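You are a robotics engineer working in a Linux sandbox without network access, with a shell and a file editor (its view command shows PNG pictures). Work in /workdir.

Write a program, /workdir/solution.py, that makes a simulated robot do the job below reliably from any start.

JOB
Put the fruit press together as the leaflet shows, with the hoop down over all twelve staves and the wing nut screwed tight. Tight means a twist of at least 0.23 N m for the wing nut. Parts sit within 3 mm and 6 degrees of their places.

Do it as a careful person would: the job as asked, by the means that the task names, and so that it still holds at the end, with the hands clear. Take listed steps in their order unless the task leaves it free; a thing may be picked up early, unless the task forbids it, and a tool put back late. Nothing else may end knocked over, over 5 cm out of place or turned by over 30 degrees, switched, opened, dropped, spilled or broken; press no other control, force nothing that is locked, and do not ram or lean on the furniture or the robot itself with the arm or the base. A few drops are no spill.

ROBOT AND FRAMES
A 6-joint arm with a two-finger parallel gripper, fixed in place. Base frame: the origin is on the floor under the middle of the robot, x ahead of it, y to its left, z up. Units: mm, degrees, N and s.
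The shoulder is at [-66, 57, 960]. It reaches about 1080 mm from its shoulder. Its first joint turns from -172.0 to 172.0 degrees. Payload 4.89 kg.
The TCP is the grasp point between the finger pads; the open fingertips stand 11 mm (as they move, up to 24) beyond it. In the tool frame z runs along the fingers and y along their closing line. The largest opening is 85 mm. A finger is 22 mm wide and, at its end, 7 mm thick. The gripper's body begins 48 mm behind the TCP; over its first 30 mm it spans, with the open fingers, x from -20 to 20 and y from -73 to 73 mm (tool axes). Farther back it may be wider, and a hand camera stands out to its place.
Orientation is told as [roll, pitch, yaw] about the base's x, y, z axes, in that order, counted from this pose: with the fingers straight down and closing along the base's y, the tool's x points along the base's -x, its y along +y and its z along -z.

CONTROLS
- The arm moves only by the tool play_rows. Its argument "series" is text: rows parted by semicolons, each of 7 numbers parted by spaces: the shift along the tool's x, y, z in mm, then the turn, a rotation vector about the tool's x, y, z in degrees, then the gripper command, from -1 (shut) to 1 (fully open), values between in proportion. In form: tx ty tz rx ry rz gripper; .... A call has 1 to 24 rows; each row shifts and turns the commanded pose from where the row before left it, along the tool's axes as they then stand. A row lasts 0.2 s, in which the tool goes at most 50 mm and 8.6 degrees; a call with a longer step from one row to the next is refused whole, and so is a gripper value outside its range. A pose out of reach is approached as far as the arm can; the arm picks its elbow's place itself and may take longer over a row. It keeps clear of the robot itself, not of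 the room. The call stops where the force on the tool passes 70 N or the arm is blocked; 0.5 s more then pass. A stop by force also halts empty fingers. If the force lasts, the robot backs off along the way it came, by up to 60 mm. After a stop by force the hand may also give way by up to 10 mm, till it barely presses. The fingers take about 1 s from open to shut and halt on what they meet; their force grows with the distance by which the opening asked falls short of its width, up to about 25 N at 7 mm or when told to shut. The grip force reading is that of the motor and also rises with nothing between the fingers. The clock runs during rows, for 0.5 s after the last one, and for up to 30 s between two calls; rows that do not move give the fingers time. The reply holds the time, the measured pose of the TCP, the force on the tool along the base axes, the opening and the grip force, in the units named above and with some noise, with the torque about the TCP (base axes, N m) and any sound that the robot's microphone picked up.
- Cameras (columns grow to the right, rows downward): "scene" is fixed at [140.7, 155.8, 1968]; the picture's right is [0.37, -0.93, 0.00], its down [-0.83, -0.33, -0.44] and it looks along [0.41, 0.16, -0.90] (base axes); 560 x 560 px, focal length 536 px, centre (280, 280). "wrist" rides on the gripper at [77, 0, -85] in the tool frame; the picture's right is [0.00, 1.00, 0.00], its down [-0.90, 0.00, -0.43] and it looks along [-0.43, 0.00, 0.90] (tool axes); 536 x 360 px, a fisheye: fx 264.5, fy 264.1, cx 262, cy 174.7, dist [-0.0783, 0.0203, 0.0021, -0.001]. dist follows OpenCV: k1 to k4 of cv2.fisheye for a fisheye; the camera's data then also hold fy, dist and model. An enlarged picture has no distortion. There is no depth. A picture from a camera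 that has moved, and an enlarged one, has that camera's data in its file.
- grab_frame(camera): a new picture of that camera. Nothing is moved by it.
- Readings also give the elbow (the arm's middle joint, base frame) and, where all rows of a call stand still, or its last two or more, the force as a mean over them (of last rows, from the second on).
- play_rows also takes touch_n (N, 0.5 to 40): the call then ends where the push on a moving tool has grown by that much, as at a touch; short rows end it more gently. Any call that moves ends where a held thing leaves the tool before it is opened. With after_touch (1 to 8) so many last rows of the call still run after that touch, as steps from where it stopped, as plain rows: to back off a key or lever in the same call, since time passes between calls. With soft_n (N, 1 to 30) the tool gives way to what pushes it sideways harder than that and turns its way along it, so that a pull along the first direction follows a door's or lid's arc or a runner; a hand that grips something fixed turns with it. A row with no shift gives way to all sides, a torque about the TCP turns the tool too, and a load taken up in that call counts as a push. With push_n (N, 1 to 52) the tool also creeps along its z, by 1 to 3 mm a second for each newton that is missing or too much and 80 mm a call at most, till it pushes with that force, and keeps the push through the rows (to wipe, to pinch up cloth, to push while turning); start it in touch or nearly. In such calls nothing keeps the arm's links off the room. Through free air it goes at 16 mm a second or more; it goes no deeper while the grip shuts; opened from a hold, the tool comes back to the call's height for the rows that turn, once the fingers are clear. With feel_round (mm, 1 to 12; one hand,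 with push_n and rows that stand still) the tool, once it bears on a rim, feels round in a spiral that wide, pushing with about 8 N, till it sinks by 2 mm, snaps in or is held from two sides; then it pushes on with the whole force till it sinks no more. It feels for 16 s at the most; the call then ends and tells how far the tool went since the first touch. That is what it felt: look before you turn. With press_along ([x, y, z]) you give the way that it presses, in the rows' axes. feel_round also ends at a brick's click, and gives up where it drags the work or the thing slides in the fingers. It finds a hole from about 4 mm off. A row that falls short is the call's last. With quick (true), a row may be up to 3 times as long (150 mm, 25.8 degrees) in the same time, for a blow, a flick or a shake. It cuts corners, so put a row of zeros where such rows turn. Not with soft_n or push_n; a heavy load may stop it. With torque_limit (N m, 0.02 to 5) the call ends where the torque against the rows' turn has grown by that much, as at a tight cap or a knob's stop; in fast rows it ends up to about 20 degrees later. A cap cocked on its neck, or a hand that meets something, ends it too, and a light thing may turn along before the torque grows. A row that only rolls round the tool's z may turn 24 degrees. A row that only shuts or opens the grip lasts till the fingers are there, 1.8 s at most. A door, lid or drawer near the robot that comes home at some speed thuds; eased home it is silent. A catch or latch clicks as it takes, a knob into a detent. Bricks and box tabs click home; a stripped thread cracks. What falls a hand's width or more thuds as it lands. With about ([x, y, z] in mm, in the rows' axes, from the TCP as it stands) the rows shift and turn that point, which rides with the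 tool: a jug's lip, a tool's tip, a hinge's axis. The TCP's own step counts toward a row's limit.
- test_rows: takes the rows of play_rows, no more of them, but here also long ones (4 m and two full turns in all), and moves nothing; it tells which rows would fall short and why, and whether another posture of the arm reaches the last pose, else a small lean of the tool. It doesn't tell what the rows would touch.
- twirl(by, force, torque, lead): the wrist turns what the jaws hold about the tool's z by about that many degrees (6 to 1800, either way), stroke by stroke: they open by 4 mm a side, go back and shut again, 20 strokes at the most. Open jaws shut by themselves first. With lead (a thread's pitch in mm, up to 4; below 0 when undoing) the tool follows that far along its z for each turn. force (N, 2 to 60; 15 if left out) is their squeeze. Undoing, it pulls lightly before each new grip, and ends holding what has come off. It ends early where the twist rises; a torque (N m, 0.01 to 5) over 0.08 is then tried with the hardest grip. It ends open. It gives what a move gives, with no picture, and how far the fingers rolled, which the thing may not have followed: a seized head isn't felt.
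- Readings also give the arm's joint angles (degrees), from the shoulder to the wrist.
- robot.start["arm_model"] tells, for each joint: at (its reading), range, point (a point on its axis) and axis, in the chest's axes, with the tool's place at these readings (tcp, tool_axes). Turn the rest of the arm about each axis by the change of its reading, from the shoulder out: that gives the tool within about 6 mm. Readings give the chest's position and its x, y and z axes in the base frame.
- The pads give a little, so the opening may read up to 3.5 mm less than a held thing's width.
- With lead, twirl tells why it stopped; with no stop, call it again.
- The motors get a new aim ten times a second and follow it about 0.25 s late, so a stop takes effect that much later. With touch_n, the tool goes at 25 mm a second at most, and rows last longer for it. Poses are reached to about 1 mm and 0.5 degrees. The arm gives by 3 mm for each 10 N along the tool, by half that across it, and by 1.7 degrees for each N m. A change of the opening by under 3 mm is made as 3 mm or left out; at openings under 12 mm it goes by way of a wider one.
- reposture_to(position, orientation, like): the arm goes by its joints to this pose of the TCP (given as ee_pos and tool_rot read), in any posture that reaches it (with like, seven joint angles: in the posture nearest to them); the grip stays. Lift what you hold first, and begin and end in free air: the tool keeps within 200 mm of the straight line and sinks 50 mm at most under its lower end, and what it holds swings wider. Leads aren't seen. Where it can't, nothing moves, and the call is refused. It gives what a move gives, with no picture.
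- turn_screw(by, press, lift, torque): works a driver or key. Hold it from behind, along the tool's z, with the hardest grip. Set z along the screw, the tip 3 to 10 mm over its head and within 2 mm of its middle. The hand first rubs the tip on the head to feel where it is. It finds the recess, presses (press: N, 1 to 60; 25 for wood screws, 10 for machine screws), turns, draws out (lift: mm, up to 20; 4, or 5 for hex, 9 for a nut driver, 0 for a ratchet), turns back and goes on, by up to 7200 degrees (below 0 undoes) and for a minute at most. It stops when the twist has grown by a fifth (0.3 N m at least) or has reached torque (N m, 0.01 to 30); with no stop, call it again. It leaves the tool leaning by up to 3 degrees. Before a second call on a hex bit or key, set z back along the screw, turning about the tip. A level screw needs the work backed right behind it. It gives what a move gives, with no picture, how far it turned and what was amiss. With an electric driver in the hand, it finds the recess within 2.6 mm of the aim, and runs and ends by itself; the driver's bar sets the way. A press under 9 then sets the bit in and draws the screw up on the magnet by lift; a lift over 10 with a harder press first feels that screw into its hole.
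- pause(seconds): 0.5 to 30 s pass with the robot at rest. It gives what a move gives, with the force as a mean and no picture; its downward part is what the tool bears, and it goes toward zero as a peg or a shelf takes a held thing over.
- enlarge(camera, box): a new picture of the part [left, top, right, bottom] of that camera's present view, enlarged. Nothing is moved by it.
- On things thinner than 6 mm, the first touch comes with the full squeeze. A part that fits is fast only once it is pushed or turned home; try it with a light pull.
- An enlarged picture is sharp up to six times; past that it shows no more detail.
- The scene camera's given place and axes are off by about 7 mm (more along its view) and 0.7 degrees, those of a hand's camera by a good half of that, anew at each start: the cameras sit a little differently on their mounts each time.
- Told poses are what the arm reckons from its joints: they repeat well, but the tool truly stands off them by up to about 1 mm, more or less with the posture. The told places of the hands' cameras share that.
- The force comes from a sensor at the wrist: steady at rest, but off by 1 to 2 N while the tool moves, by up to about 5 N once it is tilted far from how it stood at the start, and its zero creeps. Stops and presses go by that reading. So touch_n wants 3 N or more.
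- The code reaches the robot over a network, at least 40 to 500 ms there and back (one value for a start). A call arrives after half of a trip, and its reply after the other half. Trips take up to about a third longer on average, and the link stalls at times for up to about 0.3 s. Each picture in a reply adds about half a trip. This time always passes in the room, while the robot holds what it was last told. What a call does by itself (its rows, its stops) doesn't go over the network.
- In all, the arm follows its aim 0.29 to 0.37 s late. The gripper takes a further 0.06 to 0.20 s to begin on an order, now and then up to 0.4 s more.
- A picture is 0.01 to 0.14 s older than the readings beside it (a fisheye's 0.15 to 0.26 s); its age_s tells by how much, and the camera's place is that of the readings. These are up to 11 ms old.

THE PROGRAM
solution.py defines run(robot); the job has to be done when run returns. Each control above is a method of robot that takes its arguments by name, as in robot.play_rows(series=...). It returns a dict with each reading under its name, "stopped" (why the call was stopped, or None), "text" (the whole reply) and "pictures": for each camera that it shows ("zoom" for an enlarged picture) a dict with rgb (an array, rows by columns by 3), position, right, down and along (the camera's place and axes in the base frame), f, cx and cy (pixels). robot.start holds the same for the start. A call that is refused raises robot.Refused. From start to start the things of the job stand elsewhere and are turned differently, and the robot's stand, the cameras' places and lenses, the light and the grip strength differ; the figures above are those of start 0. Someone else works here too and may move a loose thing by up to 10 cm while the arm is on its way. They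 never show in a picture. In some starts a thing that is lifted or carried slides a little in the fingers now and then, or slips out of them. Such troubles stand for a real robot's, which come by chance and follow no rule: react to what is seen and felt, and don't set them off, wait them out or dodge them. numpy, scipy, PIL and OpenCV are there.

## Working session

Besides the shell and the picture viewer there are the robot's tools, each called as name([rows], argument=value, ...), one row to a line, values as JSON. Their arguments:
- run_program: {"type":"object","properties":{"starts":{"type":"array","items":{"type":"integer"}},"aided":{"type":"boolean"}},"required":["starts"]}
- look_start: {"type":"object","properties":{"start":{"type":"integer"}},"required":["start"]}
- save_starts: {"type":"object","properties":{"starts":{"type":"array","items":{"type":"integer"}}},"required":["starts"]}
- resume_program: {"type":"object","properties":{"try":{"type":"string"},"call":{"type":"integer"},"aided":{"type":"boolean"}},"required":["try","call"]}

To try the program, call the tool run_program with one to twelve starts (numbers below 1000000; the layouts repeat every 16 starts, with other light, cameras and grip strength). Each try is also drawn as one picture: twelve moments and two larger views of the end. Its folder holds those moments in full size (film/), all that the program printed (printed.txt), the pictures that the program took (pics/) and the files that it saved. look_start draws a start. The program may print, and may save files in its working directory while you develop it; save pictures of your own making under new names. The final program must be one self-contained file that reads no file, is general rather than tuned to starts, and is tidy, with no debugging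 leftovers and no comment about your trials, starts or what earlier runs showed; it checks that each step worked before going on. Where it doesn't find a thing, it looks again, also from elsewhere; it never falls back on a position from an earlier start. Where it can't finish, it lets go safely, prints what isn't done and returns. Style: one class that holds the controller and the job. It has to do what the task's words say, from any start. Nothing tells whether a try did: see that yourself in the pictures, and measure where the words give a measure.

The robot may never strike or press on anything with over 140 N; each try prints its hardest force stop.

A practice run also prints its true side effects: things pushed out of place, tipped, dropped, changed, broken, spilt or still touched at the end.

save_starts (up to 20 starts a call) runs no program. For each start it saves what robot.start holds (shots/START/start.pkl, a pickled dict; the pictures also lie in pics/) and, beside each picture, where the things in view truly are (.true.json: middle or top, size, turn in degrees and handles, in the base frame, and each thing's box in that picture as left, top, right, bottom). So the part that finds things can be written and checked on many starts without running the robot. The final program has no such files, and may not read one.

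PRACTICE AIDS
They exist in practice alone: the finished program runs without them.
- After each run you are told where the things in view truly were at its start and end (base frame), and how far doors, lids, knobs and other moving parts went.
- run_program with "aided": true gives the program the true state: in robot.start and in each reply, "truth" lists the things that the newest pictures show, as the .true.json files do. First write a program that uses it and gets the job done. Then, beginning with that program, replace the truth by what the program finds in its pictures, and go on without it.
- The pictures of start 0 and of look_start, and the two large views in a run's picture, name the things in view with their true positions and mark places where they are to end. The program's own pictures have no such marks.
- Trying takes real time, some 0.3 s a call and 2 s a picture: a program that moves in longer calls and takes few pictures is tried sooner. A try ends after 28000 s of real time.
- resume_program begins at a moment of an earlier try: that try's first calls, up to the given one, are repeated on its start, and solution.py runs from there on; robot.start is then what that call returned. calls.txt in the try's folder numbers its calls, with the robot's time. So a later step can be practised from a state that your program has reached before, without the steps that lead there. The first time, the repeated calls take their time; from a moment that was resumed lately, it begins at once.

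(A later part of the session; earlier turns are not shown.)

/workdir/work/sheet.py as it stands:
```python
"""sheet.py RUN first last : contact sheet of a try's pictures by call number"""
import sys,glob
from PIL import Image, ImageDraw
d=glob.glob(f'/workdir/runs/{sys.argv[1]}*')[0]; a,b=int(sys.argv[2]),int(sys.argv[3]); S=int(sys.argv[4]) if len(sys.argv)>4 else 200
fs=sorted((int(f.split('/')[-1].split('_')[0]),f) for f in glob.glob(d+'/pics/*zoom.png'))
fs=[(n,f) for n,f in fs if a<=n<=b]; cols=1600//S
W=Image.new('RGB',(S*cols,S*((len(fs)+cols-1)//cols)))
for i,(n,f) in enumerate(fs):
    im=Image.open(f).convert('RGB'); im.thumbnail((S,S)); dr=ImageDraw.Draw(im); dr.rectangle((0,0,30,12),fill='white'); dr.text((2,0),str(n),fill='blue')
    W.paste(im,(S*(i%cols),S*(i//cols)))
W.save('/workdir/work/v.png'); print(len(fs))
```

View /workdir/work/v.png

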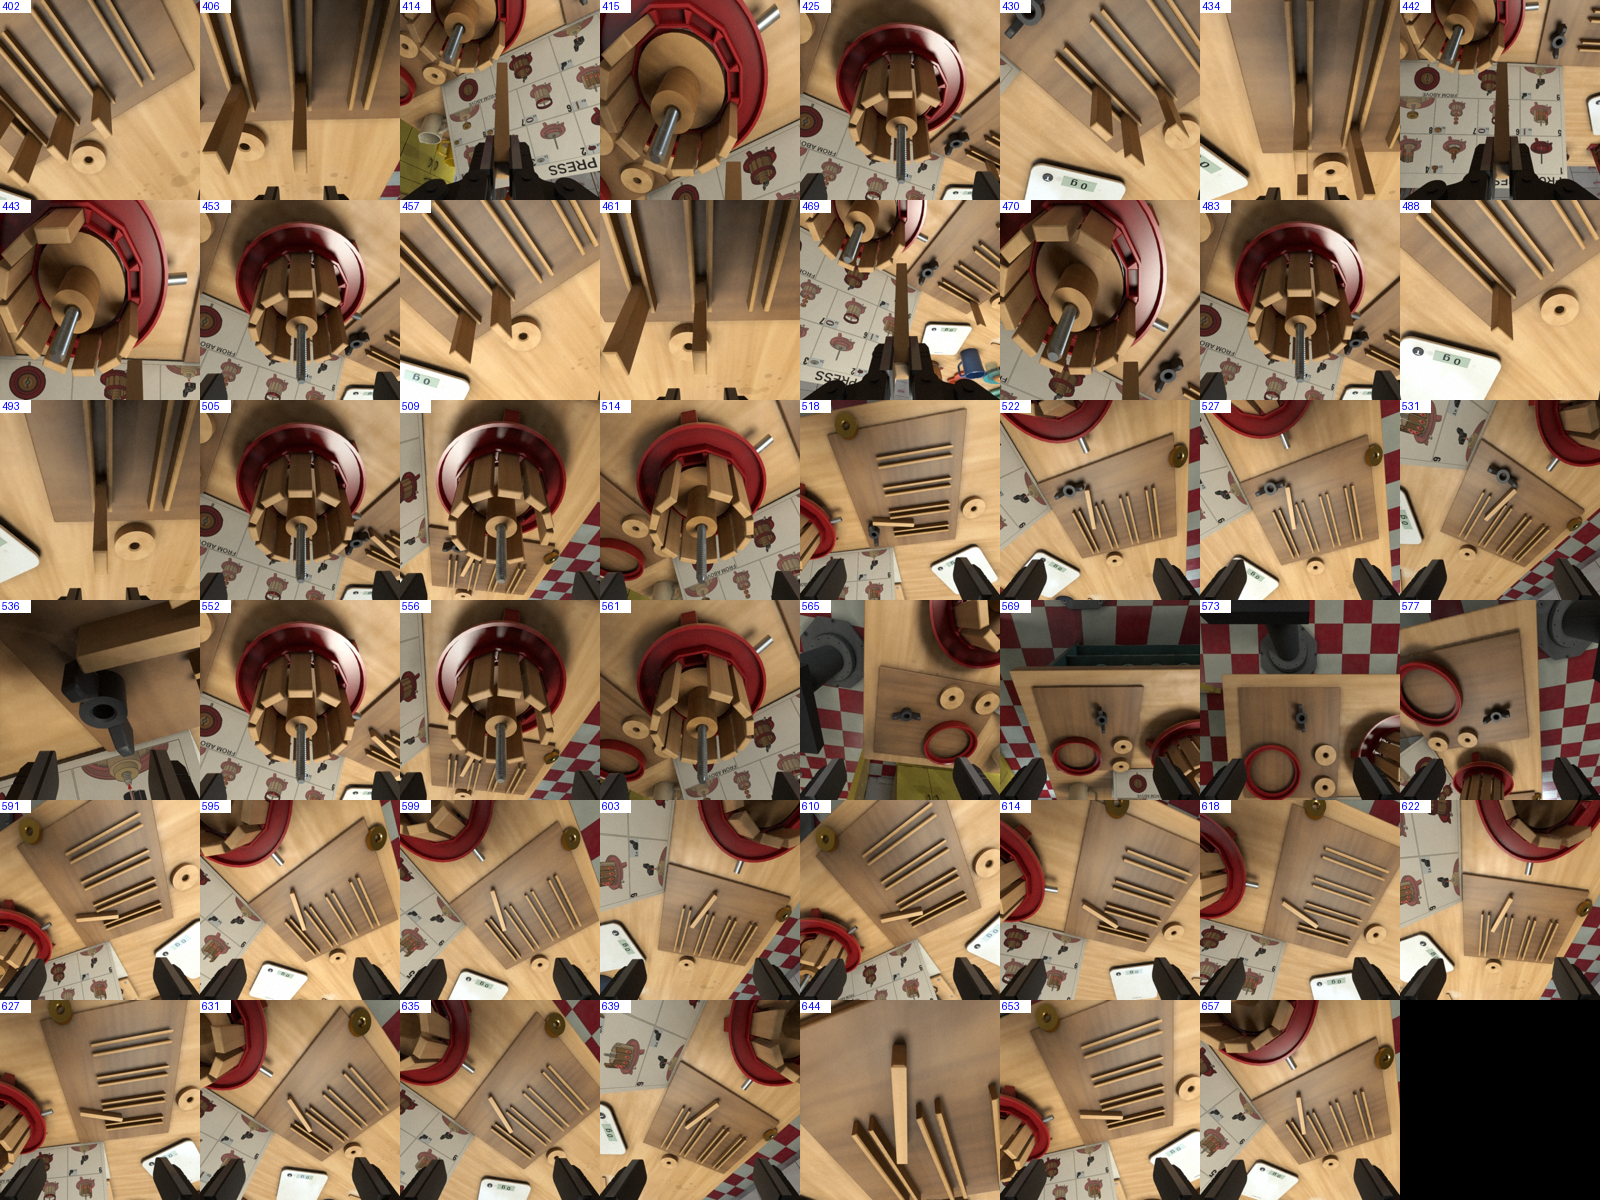

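```bash
cd /workdir; sed -n 95,680p src/a_vision.py
```

```text
        32, 34, [(7, 14, 0, 22.5), *[(*x, -3.9, 3.9, *z) for x0, x1, z in (
            (14, 20, (8.5, 22.5)), (20, 25, (10.5, 27)), (25, 33.2, (13, 30.6))) for x in ((x0, x1), (-x1, -x0))]],
        circles=[(13.9, 22.5), (7.9, 22.5), (6.4, 21), (14.1, 0.3)], sides=[(14.1, 2, 20)],
        lines=[mirrored((15, 4.2, 23.5), (24.5, 4.2, 31)), mirrored((15, 4.2, 6.2), (32, 4.2, 12.2)),
               mirrored((33.4, 4.2, 14), (33.4, 4.2, 30)),
               mirrored((26, 4.2, 31), (33, 4.2, 31)) + mirrored((33.6, -3, 31), (33.6, 3, 31))]),
}
YAWS = {"pan": np.arange(0, 30, 5.0), "stave": np.arange(0, 180, 15.0), "nut": np.arange(0, 180, 12.0)}


# -------------------------------------------------------------------------------- geometry

def turn(vector):
    return cv2.Rodrigues(np.radians(np.array(vector, float)))[0]


def turn_vector(rotation):
    return Rotation.from_matrix(rotation).as_rotvec(degrees=True)


def unit(vectors):
    return vectors / (np.linalg.norm(vectors, axis=-1, keepdims=True) + 1e-9)


def frame(position=(0, 0, 0), rotation=np.eye(3)):
    pose = np.eye(4)
    pose[:3, :3], pose[:3, 3] = rotation, position
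    return pose


def upright(position, yaw=0.0):
    return frame(position, turn([0, 0, yaw]))


def shifted(pose, by):
    return frame(by) @ pose


def nudged(pose, step):
    """The pose after a shift and a turn along its own axes."""
    return pose @ frame(step[:3], turn(step[3:]))


def inverse(pose):
    return frame(-pose[:3, :3].T @ pose[:3, 3], pose[:3, :3].T)


def carry(pose, points):
    return np.asarray(points, float) @ pose[:3, :3].T + pose[:3, 3]


def yaw_of(pose):
    return np.degrees(np.arctan2(-pose[0, 1], pose[1, 1]))


def lean_of(pose):
    return np.degrees(np.arccos(np.clip(pose[2, 2], -1, 1)))


def wrap(angle, period=360.0):
    return (angle + period / 2) % period - period / 2


def apart(a, b):
    """The level distance between two poses."""
    return np.linalg.norm(a[:2, 3] - b[:2, 3])


def overturned(kind):
    """A part's pose on itself, upside down."""
    return frame([0, 0, SHAPES[kind].height], turn([180, 0, 0]))


def distance(bodies, points):
    """The signed distance of each point from the nearest of the bodies, given as (pose, solids)."""
    nearest = np.full(points.shape[:-1], np.inf)
    for pose, solids in bodies:
        x, y, z = np.moveaxis(carry(inverse(pose), points), -1, 0)
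        for solid in solids:
            along = (np.hypot(x, y), z) if len(solid) == 4 else (x, y, z)
            bounds = [-np.inf, *solid[1:]] if len(solid) == 4 and solid[0] == 0 else solid
            gaps = np.array([np.maximum(low - v, v - high)
                             for v, low, high in zip(along, bounds[::2], bounds[1::2])])
            outside = np.sqrt((np.maximum(gaps, 0) ** 2).sum(0))
            nearest = np.minimum(nearest, outside + np.minimum(gaps.max(0), 0))
    return nearest


def skin(solids, spacing=8.0):
    """Points over the surfaces of the solids."""
    def steps(low, high):
        return np.linspace(low, high, int(np.ceil((high - low) / spacing)) + 1)

    points = []
    for solid in solids:
        if len(solid) == 4:
            angles = steps(0, 2 * np.pi * solid[1]) / solid[1]
            points += [(solid[1] * np.cos(a), solid[1] * np.sin(a), z)
                       for a in angles for z in steps(*solid[2:])]
        else:
            grid = np.stack(np.meshgrid(*map(steps, solid[::2], solid[1::2])), -1).reshape(-1, 3)
            points += list(grid[((grid == solid[::2]) | (grid == solid[1::2])).any(1)])
    return np.array(points)


# --------------------------------------------------------------------------------- pictures

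def make_view(picture, mount=None, blockers=()):
    """A picture with its camera's pose; mount corrects the told pose, blockers hide things."""
    told = frame(picture["position"], np.c_[picture["right"], picture["down"], picture["along"]])
    image = cv2.GaussianBlur(np.sqrt(picture["rgb"].astype(np.float32)) * 16, (0, 0), 0.8)
    return SimpleNamespace(
        rgb=picture["rgb"], image=image, field=edge_field(image), told=told, blockers=blockers,
        pose=told if mount is None else nudged(told, mount), f=picture["f"],
        centre=np.array([picture["cx"], picture["cy"]]), lens=picture.get("dist"))


def project(view, points, camera=None):
    local = carry(inverse(view.pose if camera is None else camera), points)
    flat = local[..., :2] / np.maximum(local[..., 2:], 1.0)
    if view.lens is not None:
        spread = np.linalg.norm(flat, axis=-1, keepdims=True) + 1e-9
        angle = np.arctan(spread)
        flat = flat / spread * angle * np.polyval([*view.lens[::-1], 1], angle ** 2)
    return flat * view.f + view.centre


def pixel_size(view, point):
    return np.linalg.norm(point - view.pose[:3, 3]) / view.f


def in_picture(view, pixels, margin=3):
    size = np.array(view.rgb.shape[1::-1])
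    return ((pixels > margin) & (pixels < size - 1 - margin)).all(-1)


def sample(image, pixels):
    grid = np.atleast_3d(pixels) if pixels.ndim == 3 else pixels[:, None]
    values = cv2.remap(image, grid.astype(np.float32), None, cv2.INTER_LINEAR,
                       borderMode=cv2.BORDER_REPLICATE)
    return values if pixels.ndim == 3 else values[:, 0]


def edge_field(image):
    """Per pixel, the doubled direction of the colour gradient, of length 0 (flat) to 1 (an edge)."""
    gx, gy = (cv2.Sobel(image, cv2.CV_32F, *order, scale=1 / 8) for order in ((1, 0), (0, 1)))
    field = np.dstack([(gx * gx - gy * gy).sum(2), 2 * (gx * gy).sum(2)])
    square = np.linalg.norm(field, axis=2, keepdims=True) + 1e-6
    return field / (square + max(2.0, 6 * float(np.median(square))))


def doubled(normals):
    return np.stack([normals[..., 0] ** 2 - normals[..., 1] ** 2,
                     2 * normals[..., 0] * normals[..., 1]], -1)


@lru_cache(maxsize=None)
def fixed_outline(kind):
    """Rows of point, direction and group number along a part's circles and lines."""
    rows = []
    for group, (r, z) in enumerate(SHAPES[kind].circles):
        for a in np.linspace(0, 2 * np.pi, int(20 + r), endpoint=False):
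            rows.append([r * np.cos(a), r * np.sin(a), z, -np.sin(a), np.cos(a), 0, group])
    for group, lines in enumerate(SHAPES[kind].lines, len(SHAPES[kind].circles)):
        for start, end in np.array(lines, float):
            length = np.linalg.norm(end - start)
            count = int(2.5 + length / 6) if kind == "pan" else int(3 + length / 5)
            rows += [[*(start + (end - start) * (i + 0.5) / count), *(end - start) / length, group]
                     for i in range(count)]
    return np.array(rows)


def balanced(groups):
    """Weights for outline points, by which a long group does not drown the short ones."""
    groups = groups.astype(int)
    return 1 / np.sqrt(np.bincount(groups)[groups])


def outline(view, kind, pose, others=()):
    """The points, directions and groups of the part's outline that the view can see."""
    eye = carry(inverse(pose), view.pose[:3, 3])
    rows = [fixed_outline(kind)]
    for r, z0, z1 in SHAPES[kind].sides:
        if np.hypot(*eye[:2]) > 1.5 * r:
            for side in (-1, 1):
                a = np.arctan2(eye[1], eye[0]) + side * np.arccos(r / np.hypot(*eye[:2]))
                rows.append([[r * np.cos(a), r * np.sin(a), z, 0, 0, 1, rows[0][-1, 6] + 1]
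                             for z in np.linspace(z0, z1, int(3 + (z1 - z0) / 5))])
    rows = np.vstack(rows)
    rows = rows[in_picture(view, project(view, carry(pose, rows[:, :3])))]
    points = carry(pose, rows[:, :3])
    rays = view.pose[:3, 3] - points
    lengths = np.linalg.norm(rays, axis=1)
    near = np.cumsum(np.linspace(0.8, 7, 44))[:, None, None] * rays / lengths[:, None] + points
    seen = distance([(pose, SHAPES[kind].solids)], near).min(0, initial=1) > -0.05
    others = [body for body in others if apart(body[0], pose) < 260]
    seen &= distance(others, near).min(0, initial=9) > 1.0
    if view.blockers:
        far = np.minimum(np.linspace(40, 220, 46)[:, None], lengths) / lengths
        seen &= distance(view.blockers, view.pose[:3, 3] - far[..., None] * rays).min(0, initial=9) > 0.3
    return rows[seen, :3], rows[seen, 3:6], rows[seen, 6].astype(int)


def traced(view, pose, points, directions):
    """Where outline points lie in the picture, and the outline's normals there."""
    pixels = project(view, carry(pose, points))
    along = unit(project(view, carry(pose, points + 0.5 * directions)) - pixels)
    return pixels, np.stack([-along[..., 1], along[..., 0]], -1)


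def nearest_edges(view, pixels, normals, reach):
    """For each pixel, the offset along its normal to the likeliest edge, and whether one is there."""
    offsets = np.arange(-np.ceil(reach) - 1.5, np.ceil(reach) + 1.6, 0.5)
    along = np.c_[-normals[:, 1], normals[:, 0]]
    profile = sum(sample(view.image, (pixels + k * along)[:, None] + offsets[:, None] * normals[:, None])
                  for k in (-1.5, 0, 1.5)) / 3
    slope = np.linalg.norm(profile[:, 2:] - profile[:, :-2], axis=2)
    before, here, after = slope[:, :-2], slope[:, 1:-1], slope[:, 2:]
    offsets = offsets[2:-2]
    merit = np.where((here >= before) & (here > after) & (here > 2),
                     np.sqrt(here) * np.exp(-(offsets / reach) ** 2), 0)
    rows, best = np.arange(len(pixels)), merit.argmax(1)
    before, here, after = before[rows, best], here[rows, best], after[rows, best]
    fine = 0.25 * (before - after) / np.minimum(before - 2 * here + after, -1e-6)
    return offsets[best] + fine, merit[rows, best] > 0


def support(views, kind, pose, others=()):
    """How well the pictures show the part's outline at this pose: about 0 (not) to 1 (fully)."""
    values, groups = [], []
    for view in views:
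        points, directions, group = outline(view, kind, pose, others)
        if len(points):
            pixels, normals = traced(view, pose, points, directions)
            offset, found = nearest_edges(view, pixels, normals, 1.5)
            close = found * np.exp(-(offset / max(1.0, 0.6 / pixel_size(view, pose[:3, 3]))) ** 2)
            there = pixels + (found * offset)[:, None] * normals
            values.append(close * (sample(view.field, there) * doubled(normals)).sum(1))
            groups.append(group)
    if sum(map(len, values)) < 16:
        return 0.0
    return float(np.average(np.concatenate(values), weights=balanced(np.concatenate(groups))))


def fit(views, kind, pose, spread, others=(), start=np.zeros(6), pivot=np.zeros(3), mount=None,
        reaches=(2.0, 1.2, 0.7, 0.5)):
    """Draws the part's outline onto the pictures' edges, beginning one step (start) from the pose.
    spread is the doubt about the pose along and about its own axes, which go through the pivot.
    With mount, the camera's mount is fitted too, in place."""
    spread = np.r_[spread, [5, 5, 5, 0.5, 0.5, 0.5] if mount is not None else np.zeros(6)]
    free = np.flatnonzero(spread)
    state = np.r_[start, np.zeros(6) if mount is None else mount]

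    def pose_at(state):
        return nudged(pose @ frame(pivot), state[:6]) @ frame(-pivot)

    def pixels_at(view, points, state):
        camera = None if mount is None else nudged(view.told, state[6:])
        return project(view, carry(pose_at(state), points), camera)

    outlines = [outline(view, kind, pose_at(state), others) for view in views]
    for reach in reaches:
        slopes, misses = [np.zeros((0, len(free)))], [np.zeros(0)]
        for view, (points, directions, _) in zip(views, outlines):
            if len(points) < 6:
                continue
            pixels, normals = traced(view, pose_at(state), points, directions)
            pixel = pixel_size(view, carry(pose, points.mean(0)))
            offset, found = nearest_edges(view, pixels, normals, max(1.3, reach / pixel))
            moved = [((pixels_at(view, points, state + 0.01 * np.eye(12)[i]) - pixels) * normals).sum(1)
                     for i in free]
            slopes.append(np.array(moved).T[found] * pixel / 0.01)
            misses.append(offset[found] * pixel)
        slopes, misses, step = np.vstack(slopes), np.concatenate(misses), np.zeros(len(free))
        for scale in reach * np.array([1, 0.6, 0.4, 0.3, 0.3]):
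            weighted = slopes.T / (1 + ((misses - slopes @ step) / scale) ** 2) / 0.5 ** 2
            step = np.linalg.solve(weighted @ slopes + np.diag(spread[free] ** -2.0),
                                   weighted @ misses - state[free] / spread[free] ** 2)
        state[free] += step
        if mount is not None:
            mount[:] = state[6:]
            for view in views:
                view.pose = nudged(view.told, mount)
    return pose_at(state)


def refine(views, kind, pose, spread, others=(), pivot=np.zeros(3), tries=2):
    """The part's pose and its support, searched for within 2.5 spreads of the given pose."""
    spread = np.array(spread, float)
    lever = np.sqrt(((fixed_outline(kind)[:, None, :3] - pivot) ** 2 * (1 - np.eye(3))).sum(2).max(0))
    travel = 2.5 * spread * np.r_[1, 1, 1, np.radians(lever)]
    grain = next(g for g in np.arange(0.6, 9, 0.2) if np.prod(2 * (travel // g) + 1) < 5000)
    axes = [np.arange(-n, n + 1) * 2.5 * s / max(n, 1) for n, s in zip(travel // grain, spread)]
    steps = np.stack(np.meshgrid(*axes, indexing="ij"), -1).reshape(-1, 6)
    rotations = Rotation.from_rotvec(steps[:, 3:], degrees=True).as_matrix()
    scores = -0.004 * ((steps / np.maximum(spread, 1e-6)) ** 2).sum(1)
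    for view in views:
        points, directions, groups = outline(view, kind, pose, others)
        keep = slice(None, None, len(points) // 150 + 1)
        points, directions, groups = points[keep], directions[keep], groups[keep]
        if len(points) > 5:
            normals = traced(view, pose, points, directions)[1]
            moved = (points - pivot) @ rotations.transpose(0, 2, 1) + pivot + steps[:, None, :3]
            field = cv2.GaussianBlur(view.field, (0, 0), 0.4 * grain / pixel_size(view, pose[:3, 3]))
            meeting = (sample(field, project(view, carry(pose, moved))) * doubled(normals)).sum(2)
            scores += np.average(meeting, 1, balanced(groups)) / len(views)
    scores = scores.reshape([len(axis) for axis in axes])
    peaks = np.flatnonzero(scores == maximum_filter(scores, 3))
    fits = [fit(views, kind, pose, spread, others, steps[i], pivot, reaches=(grain, 0.8, 0.6, 0.5))
            for i in peaks[np.argsort(-scores.flat[peaks])][:tries]]
    return max(((support(views, kind, found, others), found) for found in fits), key=lambda item: item[0])


def plan_view(view, centre, half, z, pixel):
    """The picture as seen from straight above on the level z; rows run along x, columns along y."""
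    steps = np.arange(-half, half, pixel)
    grid = np.stack(np.meshgrid(centre[0] + steps, centre[1] + steps, [z], indexing="ij"), -1)[:, :, 0]
    pixels = project(view, grid)
    coarse = pixel / pixel_size(view, [*centre[:2], z])
    image = cv2.GaussianBlur(view.image, (0, 0), 0.4 * coarse) if coarse > 1.5 else view.image
    return sample(image, pixels), in_picture(view, pixels), grid


def scan(view, kind, centre, half, levels, yaws=(0.0,), pixel=1.2, count=6):
    """The likeliest upright poses of a part on the given levels, as (score, pose), best first."""
    rows = fixed_outline(kind)
    rows = rows[(np.abs(rows[:, 5]) < 0.7) & (rows[:, 2] > 1) & (rows[:, 2] < 200)]
    heights = np.where(rows[:, 5] == 0, rows[:, 2], np.round(rows[:, 2] / 6) * 6)
    weights = balanced(rows[:, 6])
    size = int(np.hypot(rows[:, 0], rows[:, 1]).max() / pixel) + 2
    found = []
    for level in levels:
        scores = np.zeros(len(yaws), object)
        for z in np.unique(heights):
            image, valid, grid = plan_view(view, centre, half + size * pixel, level + z, pixel)
            field = cv2.GaussianBlur(edge_field(image) * valid[..., None], (0, 0), 0.6)
            layer = heights == z
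            for i, yaw in enumerate(yaws):
                spots = np.rint(rows[layer, :3] @ turn([0, 0, yaw]).T / pixel).astype(int) + size
                normals = unit((rows[layer, 3:6] @ turn([0, 0, yaw]).T)[:, :2] * [1, -1])
                kernel = np.zeros((2 * size + 1, 2 * size + 1, 2), np.float32)
                np.add.at(kernel, (spots[:, 0], spots[:, 1]), doubled(normals) * weights[layer, None])
                scores[i] = scores[i] + cv2.matchTemplate(field, kernel, cv2.TM_CCORR)
        scores = np.array(list(scores)) / weights.sum()
        best = scores.max(0)
        for i, j in np.argwhere((best == maximum_filter(best, int(14 / pixel))) & (best > 0.15)):
            found.append((float(best[i, j]), upright([*grid[i + size, j + size, :2], level],
                                                     yaws[scores[:, i, j].argmax()])))
    return sorted(found, key=lambda item: -item[0])[:count]


# ----------------------------------------------------------------------- parts in any pose

def distinct(options, pivot, gap):
    """The best of these scores and poses whose pivots lie apart by the gap, best first."""
    kept = []
    for score, pose in sorted(options, key=lambda option: -option[0]):
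        if all(np.linalg.norm((pose - other) @ [*pivot, 1]) > gap for _, other in kept):
            kept.append((score, pose))
    return kept


def with_axis(axis):
    """A rotation that takes z to this axis."""
    return Rotation.align_vectors([axis], [[0, 0, 1]])[0].as_matrix()


def edge_rays(view):
    """The rays through both ends of each straight edge in the picture."""
    finder = cv2.createLineSegmentDetector(cv2.LSD_REFINE_STD, quant=0.7)
    ends = finder.detect(cv2.cvtColor(view.rgb, cv2.COLOR_RGB2GRAY))[0]
    ends = np.zeros((0, 2, 2)) if ends is None else ends.reshape(-1, 2, 2)
    ends = ends[np.linalg.norm(ends[:, 0] - ends[:, 1], axis=1) > 22]
    return np.dstack([(ends - view.centre) / view.f, np.ones((len(ends), 2))]) @ view.pose[:3, :3].T


def agreement(view, points, directions):
    """How well the picture's edges run along these directions at these points."""
    pixels = project(view, points)
    along = unit(project(view, points + directions) - pixels)
    return -(sample(view.field, pixels) * doubled(along)).sum(-1) * in_picture(view, pixels)


def better_part(scores):
    """The mean over the views, counting the worst one only a little: it may show a hidden side."""
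    return np.average(np.sort(scores, 0), 0, [0.2] + [1] * (len(scores) - 1))


def space_edges(views, low, high):
    """Pairs of point and direction: where straight edges of two views meet between these corners."""
    found = []
    for (a, rays_a), (b, rays_b) in combinations([(view.pose[:3, 3], edge_rays(view)) for view in views], 2):
        planes_a, planes_b = (unit(np.cross(rays[:, 0], rays[:, 1])) for rays in (rays_a, rays_b))
        i, j = np.nonzero(np.abs(planes_a @ planes_b.T) < 0.99)
        ends = np.hstack([eye + rays * (planes @ (other - eye))[:, None, None] / (rays @ planes[..., None] + 1e-9)
                          for eye, other, rays, planes in ((a, b, rays_a[i], planes_b[j]),
                                                           (b, a, rays_b[j], planes_a[i]))])
        way = unit(ends[:, 1] - ends[:, 0])
        along = (ends * way[:, None]).sum(2)
        span = np.ptp(along, axis=1)
        shared = np.abs(along[:, ::2] - along[:, 1::2]).sum(1) - span
        good = ((ends > low) & (ends < high)).all((1, 2)) & (span < 130) & (shared > 15)
        found.append(np.stack([ends.mean(1), way], 1)[good])
    return np.vstack(found)


def long_edges(views, edges, count=150):
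    """The middles and directions of those edges that all views bear out best over a stave's length."""
    points = edges[:, :1] + np.arange(-90, 91, 3.0)[:, None] * edges[:, 1:]
    scores = better_part([cv2.blur(agreement(view, points, edges[:, 1:]), (35, 1))[:, 17:-17] for view in views])
    middles, ways = points[np.arange(len(edges)), 17 + scores.argmax(1)], edges[:, 1]
    kept = []
    for i in np.argsort(-scores.max(1)):
        gaps = middles[kept] - middles[i]
        twins = (np.linalg.norm(gaps, axis=1) < 25) & (np.linalg.norm(np.cross(gaps, ways[i]), axis=1) < 3)
        if len(kept) < count and not (twins & (np.abs(ways[kept] @ ways[i]) > 0.998)).any():
            kept.append(i)
    return zip(middles[kept], ways[kept])


def stave_along(views, middle, way):
    """The score and pose of the likeliest stave that has one of its long edges on this line."""
    rows, halves = fixed_outline("stave")[::2], np.array([12.6, 4.6, 52])
    points = rows[:, :3] - STAVE_MIDDLE

    def score(view, rotations, middles):
        eyes = (view.pose[:3, 3] - middles)[:, None] @ rotations
        facing = ((np.abs(points) > halves) & (np.sign(points) * eyes > halves)).any(2)
        back = rotations.transpose(0, 2, 1)
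        return np.average(agreement(view, points @ back + middles[:, None], rows[:, 3:6] @ back), 1,
                          (facing + 1e-9) * balanced(rows[:, 6]))

    rotations = with_axis(way) @ np.array([turn([0, 0, roll]) for roll in range(0, 360, 8)] * 2)
    middles = middle + (rotations @ np.repeat([[12.8, 4.9, 0], [-12.8, 4.9, 0]], 45, 0)[..., None])[..., 0]
    best = np.argsort(-better_part([score(view, rotations, middles) for view in views]))[:4]
    slides = np.arange(-36, 37, 1.5)[:, None] * way
    rotations, middles = np.repeat(rotations[best], len(slides), 0), (middles[best, None] + slides).reshape(-1, 3)
    scores = better_part([score(view, rotations, middles) for view in views])
    best = scores.argmax()
    return scores[best], frame(middles[best], rotations[best]) @ frame(-STAVE_MIDDLE)


def find_staves(views, low, high, others):
    """The supports and poses of staves that lie any way between these corners, best first."""
    edges = space_edges(views, low, high)
    edges = edges[distance(others, edges[:, 0]) > 2.5][:30000]
    guesses = [stave_along(views, *edge) for edge in long_edges(views, edges)] if len(edges) else []
    poses = [fit(views, "stave", pose, [2, 2, 2, 2, 2, 6], others, pivot=STAVE_MIDDLE)
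             for _, pose in distinct(guesses, STAVE_MIDDLE, 3)[:30]]
    poses = [pose if pose[2, 2] > 0 else pose @ overturned("stave") for pose in poses]
    return distinct([(support(views, "stave", pose, others), pose) for pose in poses], STAVE_MIDDLE, 9)


def ellipse_points(ellipses):
    """Pixels round each ellipse (x, y, width, height, angle), and the normals there."""
    around = np.exp(2j * np.pi * np.arange(40) / 40)
    x, y, width, height, angle = np.array(ellipses, float).reshape(-1, 5).T[..., None]
    spin = np.exp(1j * np.radians(angle))
    pixels = x + 1j * y + spin * (width * around.real + 1j * height * around.imag) / 2
    normals = spin * (height * around.real + 1j * width * around.imag)
    return np.dstack([pixels.real, pixels.imag]), unit(np.dstack([normals.real, normals.imag]))


def fit_ellipse(pixels):
    (x, y), (width, height), angle = cv2.fitEllipseDirect(pixels.astype(np.float32))
    return np.nan_to_num([x, y, width, height, angle])


def snap_ellipse(view, ellipse):
    """The ellipse drawn onto the picture's edges nearby."""
    for reach in (4, 3, 2):
        (pixels,), (normals,) = ellipse_points(ellipse)
        offset, found = nearest_edges(view, pixels, normals, reach)
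        pixels = pixels + offset[:, None] * normals
        found &= (sample(view.field, pixels) * doubled(normals)).sum(1) > 0.3
        if found.sum() > 12:
            ellipse = fit_ellipse(pixels[found])
    return ellipse


def best_ellipses(view, ellipses, count):
    """Those of the ellipses that the picture bears out best, without twins."""
    ellipses = [ellipse for ellipse in ellipses if 28 < ellipse[3] < min(330, 4 * ellipse[2])][:30000]
    if not ellipses:
        return []
    ellipses, (pixels, normals), kept = np.array(ellipses), ellipse_points(ellipses), []
    for i in np.argsort(-((sample(view.field, pixels) * doubled(normals)).sum(2) * in_picture(view, pixels)).sum(1)):
        if len(kept) < count and (np.abs(ellipses[kept, :4] - ellipses[i, :4]).max(1) > 3).all():
            kept.append(i)
    return ellipses[kept]


def find_ellipses(view):
    """The ellipses that the picture's curved edges lie on."""
    edges = cv2.Canny(np.clip(view.image, 0, 255).astype(np.uint8), 14, 30, L2gradient=True)
    curves = cv2.findContours(edges, cv2.RETR_LIST, cv2.CHAIN_APPROX_NONE)[0]
    rough = [fit_ellipse(curve[first:first + size, 0]) for curve, size in product(curves, (30, 50, 80, 130, 210))
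             for first in range(0, len(curve) - size, size // 4)]
    return best_ellipses(view, [snap_ellipse(view, ellipse) for ellipse in best_ellipses(view, rough, 300)], 60)


def circles_behind(view, ellipse):
    """The two circles of radius 1 that look like this ellipse: their middles, from the camera, and axes."""
    x, y, width, height, angle = ellipse
    to_unit = np.diag([2 / width, 2 / height, 1]) @ turn([0, 0, -angle]) @ np.array(
        [[view.f, 0, view.centre[0] - x], [0, view.f, view.centre[1] - y], [0, 0, 1]])
    (low, mid, high), axes = np.linalg.eigh(to_unit.T @ np.diag([1, 1, -1]) @ to_unit)
    ahead = view.pose[:3, :3] @ axes[:, 0] * np.sign(axes[2, 0]) * np.sqrt((mid - low) / (high - low))
    aside = view.pose[:3, :3] @ axes[:, 2] * np.sqrt((high - mid) / (high - low))
    return [((high * ahead + side * low * aside) / np.sqrt(-low * high), -ahead - side * aside) for side in (-1, 1)]


def best_place(views, kind, rotation, places):
    """The score and pose of a part turned this way at that of the places which all views bear out best."""
    rows = fixed_outline(kind)
    points, directions = places[:, None] + rows[:, :3] @ rotation.T, rows[:, 3:6] @ rotation.T
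    scores = better_part([np.average(agreement(view, points, directions), 1, balanced(rows[:, 6])) for view in views])
    return scores.max(), frame(places[scores.argmax()], rotation)


def find_rounds(kind, views, low, high, others):
    """The supports and poses of round parts that lie any way between these corners, best first."""
    rims, guesses = [circle for circle in SHAPES[kind].circles if circle[0] > 11], []
    for view in views:
        circles = [circle for ellipse in find_ellipses(view) for circle in circles_behind(view, ellipse)]
        for (middle, axis), (r, z) in product(circles, rims):
            axis = axis if z > 1 else -axis
            places = view.pose[:3, 3] + r * middle * np.arange(0.93, 1.07, 0.005)[:, None] - z * axis
            if ((places > low) & (places < high)).all(1).any():
                guesses.append(best_place(views, kind, with_axis(axis), places))
    pivot = np.array([0, 0, SHAPES[kind].height / 2])
    return distinct([refine(views, kind, pose, [1.5, 1.5, 1.5, 4, 4, 0], others, pivot, 1)
                     for _, pose in distinct(guesses, pivot, 4)[:10]], pivot, 9)


def dark_blobs(view, fine, coarse):
    """How much each pixel stands out as dark grey, like the nut, on a scale between these blurs."""
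    rgb = cv2.GaussianBlur(view.rgb.astype(np.float32), (0, 0), 1.0)
    bright = rgb.max(2)
    grey = np.clip((0.34 - np.ptp(rgb, axis=2) / (bright + 15)) / 0.1, 0, 1)
    mask = grey * np.clip((0.8 - bright / np.percentile(bright, 80)) / 0.15, 0, 1)
    return cv2.GaussianBlur(mask, (0, 0), fine) - cv2.GaussianBlur(mask, (0, 0), coarse)


def values_at(views, images, points):
    """What images of the views hold at these points, taken together."""
    pixels = [project(view, points) for view in views]
    return better_part([sample(image, there) * in_picture(view, there)
                        for view, image, there in zip(views, images, pixels)])


def nuts_at(views, spot):
    """Scores and poses of a nut at this spot: each way in which it can rest, jolted till it fits best."""
    rows, random = fixed_outline("nut")[::2], np.random.default_rng(0)
    images = [dark_blobs(view, 2, 90) for view in views]
    rotations = Rotation.from_euler("xz", list(product((15, 90, 150), range(0, 360, 15))), degrees=True)
    count = len(rotations)
    places, parents = np.tile(spot, (count, 1)), np.arange(40 * count) % count
    for reach in (8, 6, 5, 4, 3, 2):
        twists, shifts = random.normal(0, reach, (2, len(parents), 3))
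        twists[:count] = shifts[:count] = 0
        rotations = Rotation.from_rotvec(twists, degrees=True) * rotations[parents]
        places, back = places[parents] + shifts / 3, rotations.inv().as_matrix()
        points = (rows[:, :3] - NUT_MIDDLE) @ back + places[:, None]
        edges = better_part([agreement(view, points, rows[:, 3:6] @ back) for view in views])
        scores = np.average(edges + 0.3 * values_at(views, images, points), 1, balanced(rows[:, 6]))
        best = count * scores.reshape(-1, count).argmax(0) + np.arange(count)
        rotations, places = rotations[best], places[best]
    return [(score, frame(place, rotation) @ frame(-NUT_MIDDLE))
            for score, place, rotation in zip(scores[best], places, rotations.as_matrix())]


def find_nuts(views, low, high, others):
    """The supports and poses of nuts that lie any way between these corners, best first."""
    grid = np.stack(np.meshgrid(*map(np.arange, low, high, [6] * 3), indexing="ij"), -1)
    scores = values_at(views, [dark_blobs(view, 13, 40) for view in views], np.vstack(grid)).reshape(grid.shape[:3])
    peaks = (scores == maximum_filter(scores, 5)) & (scores > 0.15)
    spots, found = grid[peaks][np.argsort(-scores[peaks])], []
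    for spot in spots[distance(others, spots) > 5][:4]:
        poses = [pose for _, pose in distinct(nuts_at(views, spot), [0, 0, 60], 3)[:20]]
        poses.sort(key=lambda pose: -support(views, "nut", pose, others))
        found += [refine(views, "nut", pose, [1.5, 1.5, 1.5, 4, 4, 4], others, NUT_MIDDLE, 1) for pose in poses[:3]]
    return distinct(found, NUT_MIDDLE, 9)
```

```bash
cd /workdir; sed -n '493,506p;532,553p;577,592p;639,654p' runs/051_start550/calls.txt | tr '\n' ';'; echo; python work/sheet.py 051_start550 660 1150 130; cp work/v.png work/v1.png; python work/sheet.py 051_start549 600 1000 150
```

```text
493 974.6 s play_rows;494 976.3 s play_rows;495 978.7 s play_rows;496 978.9 s test_rows;497 979.2 s test_rows;498 983.1 s play_rows;499 984.6 s play_rows;500 986.7 s play_rows;501 986.9 s enlarge;502 987.4 s test_rows;503 987.7 s test_rows;504 991.8 s play_rows;505 992.0 s enlarge;506 992.6 s test_rows;532 1063.8 s play_rows;533 1067.8 s play_rows;534 1070.3 s play_rows;535 1070.6 s test_rows;536 1070.8 s test_rows;537 1074.2 s play_rows;538 1076.7 s play_rows;539 1076.9 s enlarge;540 1077.3 s test_rows;541 1077.6 s test_rows;542 1082.1 s play_rows;543 1082.3 s enlarge;544 1082.7 s test_rows;545 1083.0 s test_rows;546 1085.1 s play_rows;547 1085.3 s enlarge;548 1085.7 s test_rows;549 1085.9 s test_rows;550 1089.5 s play_rows;551 1089.7 s enlarge;552 1105.2 s test_rows;553 1105.5 s test_rows;577 1151.2 s play_rows;578 1151.4 s enlarge;579 1151.8 s test_rows;580 1152.0 s test_rows;581 1154.2 s play_rows;582 1154.4 s enlarge;583 1154.8 s test_rows;584 1155.0 s test_rows;585 1159.1 s play_rows;586 1159.3 s enlarge;587 1173.8 s test_rows;588 1174.0 s test_rows;589 1178.8 s play_rows;590 1179.0 s enlarge;591 1180.7 s play_rows;592 1183.8 s play_rows;639 1270.2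 s enlarge;640 1270.6 s test_rows;641 1270.9 s test_rows;642 1273.0 s play_rows;643 1274.5 s play_rows;644 1274.7 s enlarge;645 1275.1 s test_rows;646 1275.4 s test_rows;647 1278.9 s play_rows;648 1279.2 s enlarge;649 1294.8 s test_rows;650 1295.1 s test_rows;651 1295.4 s test_rows;652 1300.7 s play_rows;653 1301.0 s enlarge;654 1301.3 s test_rows;
108
68
```

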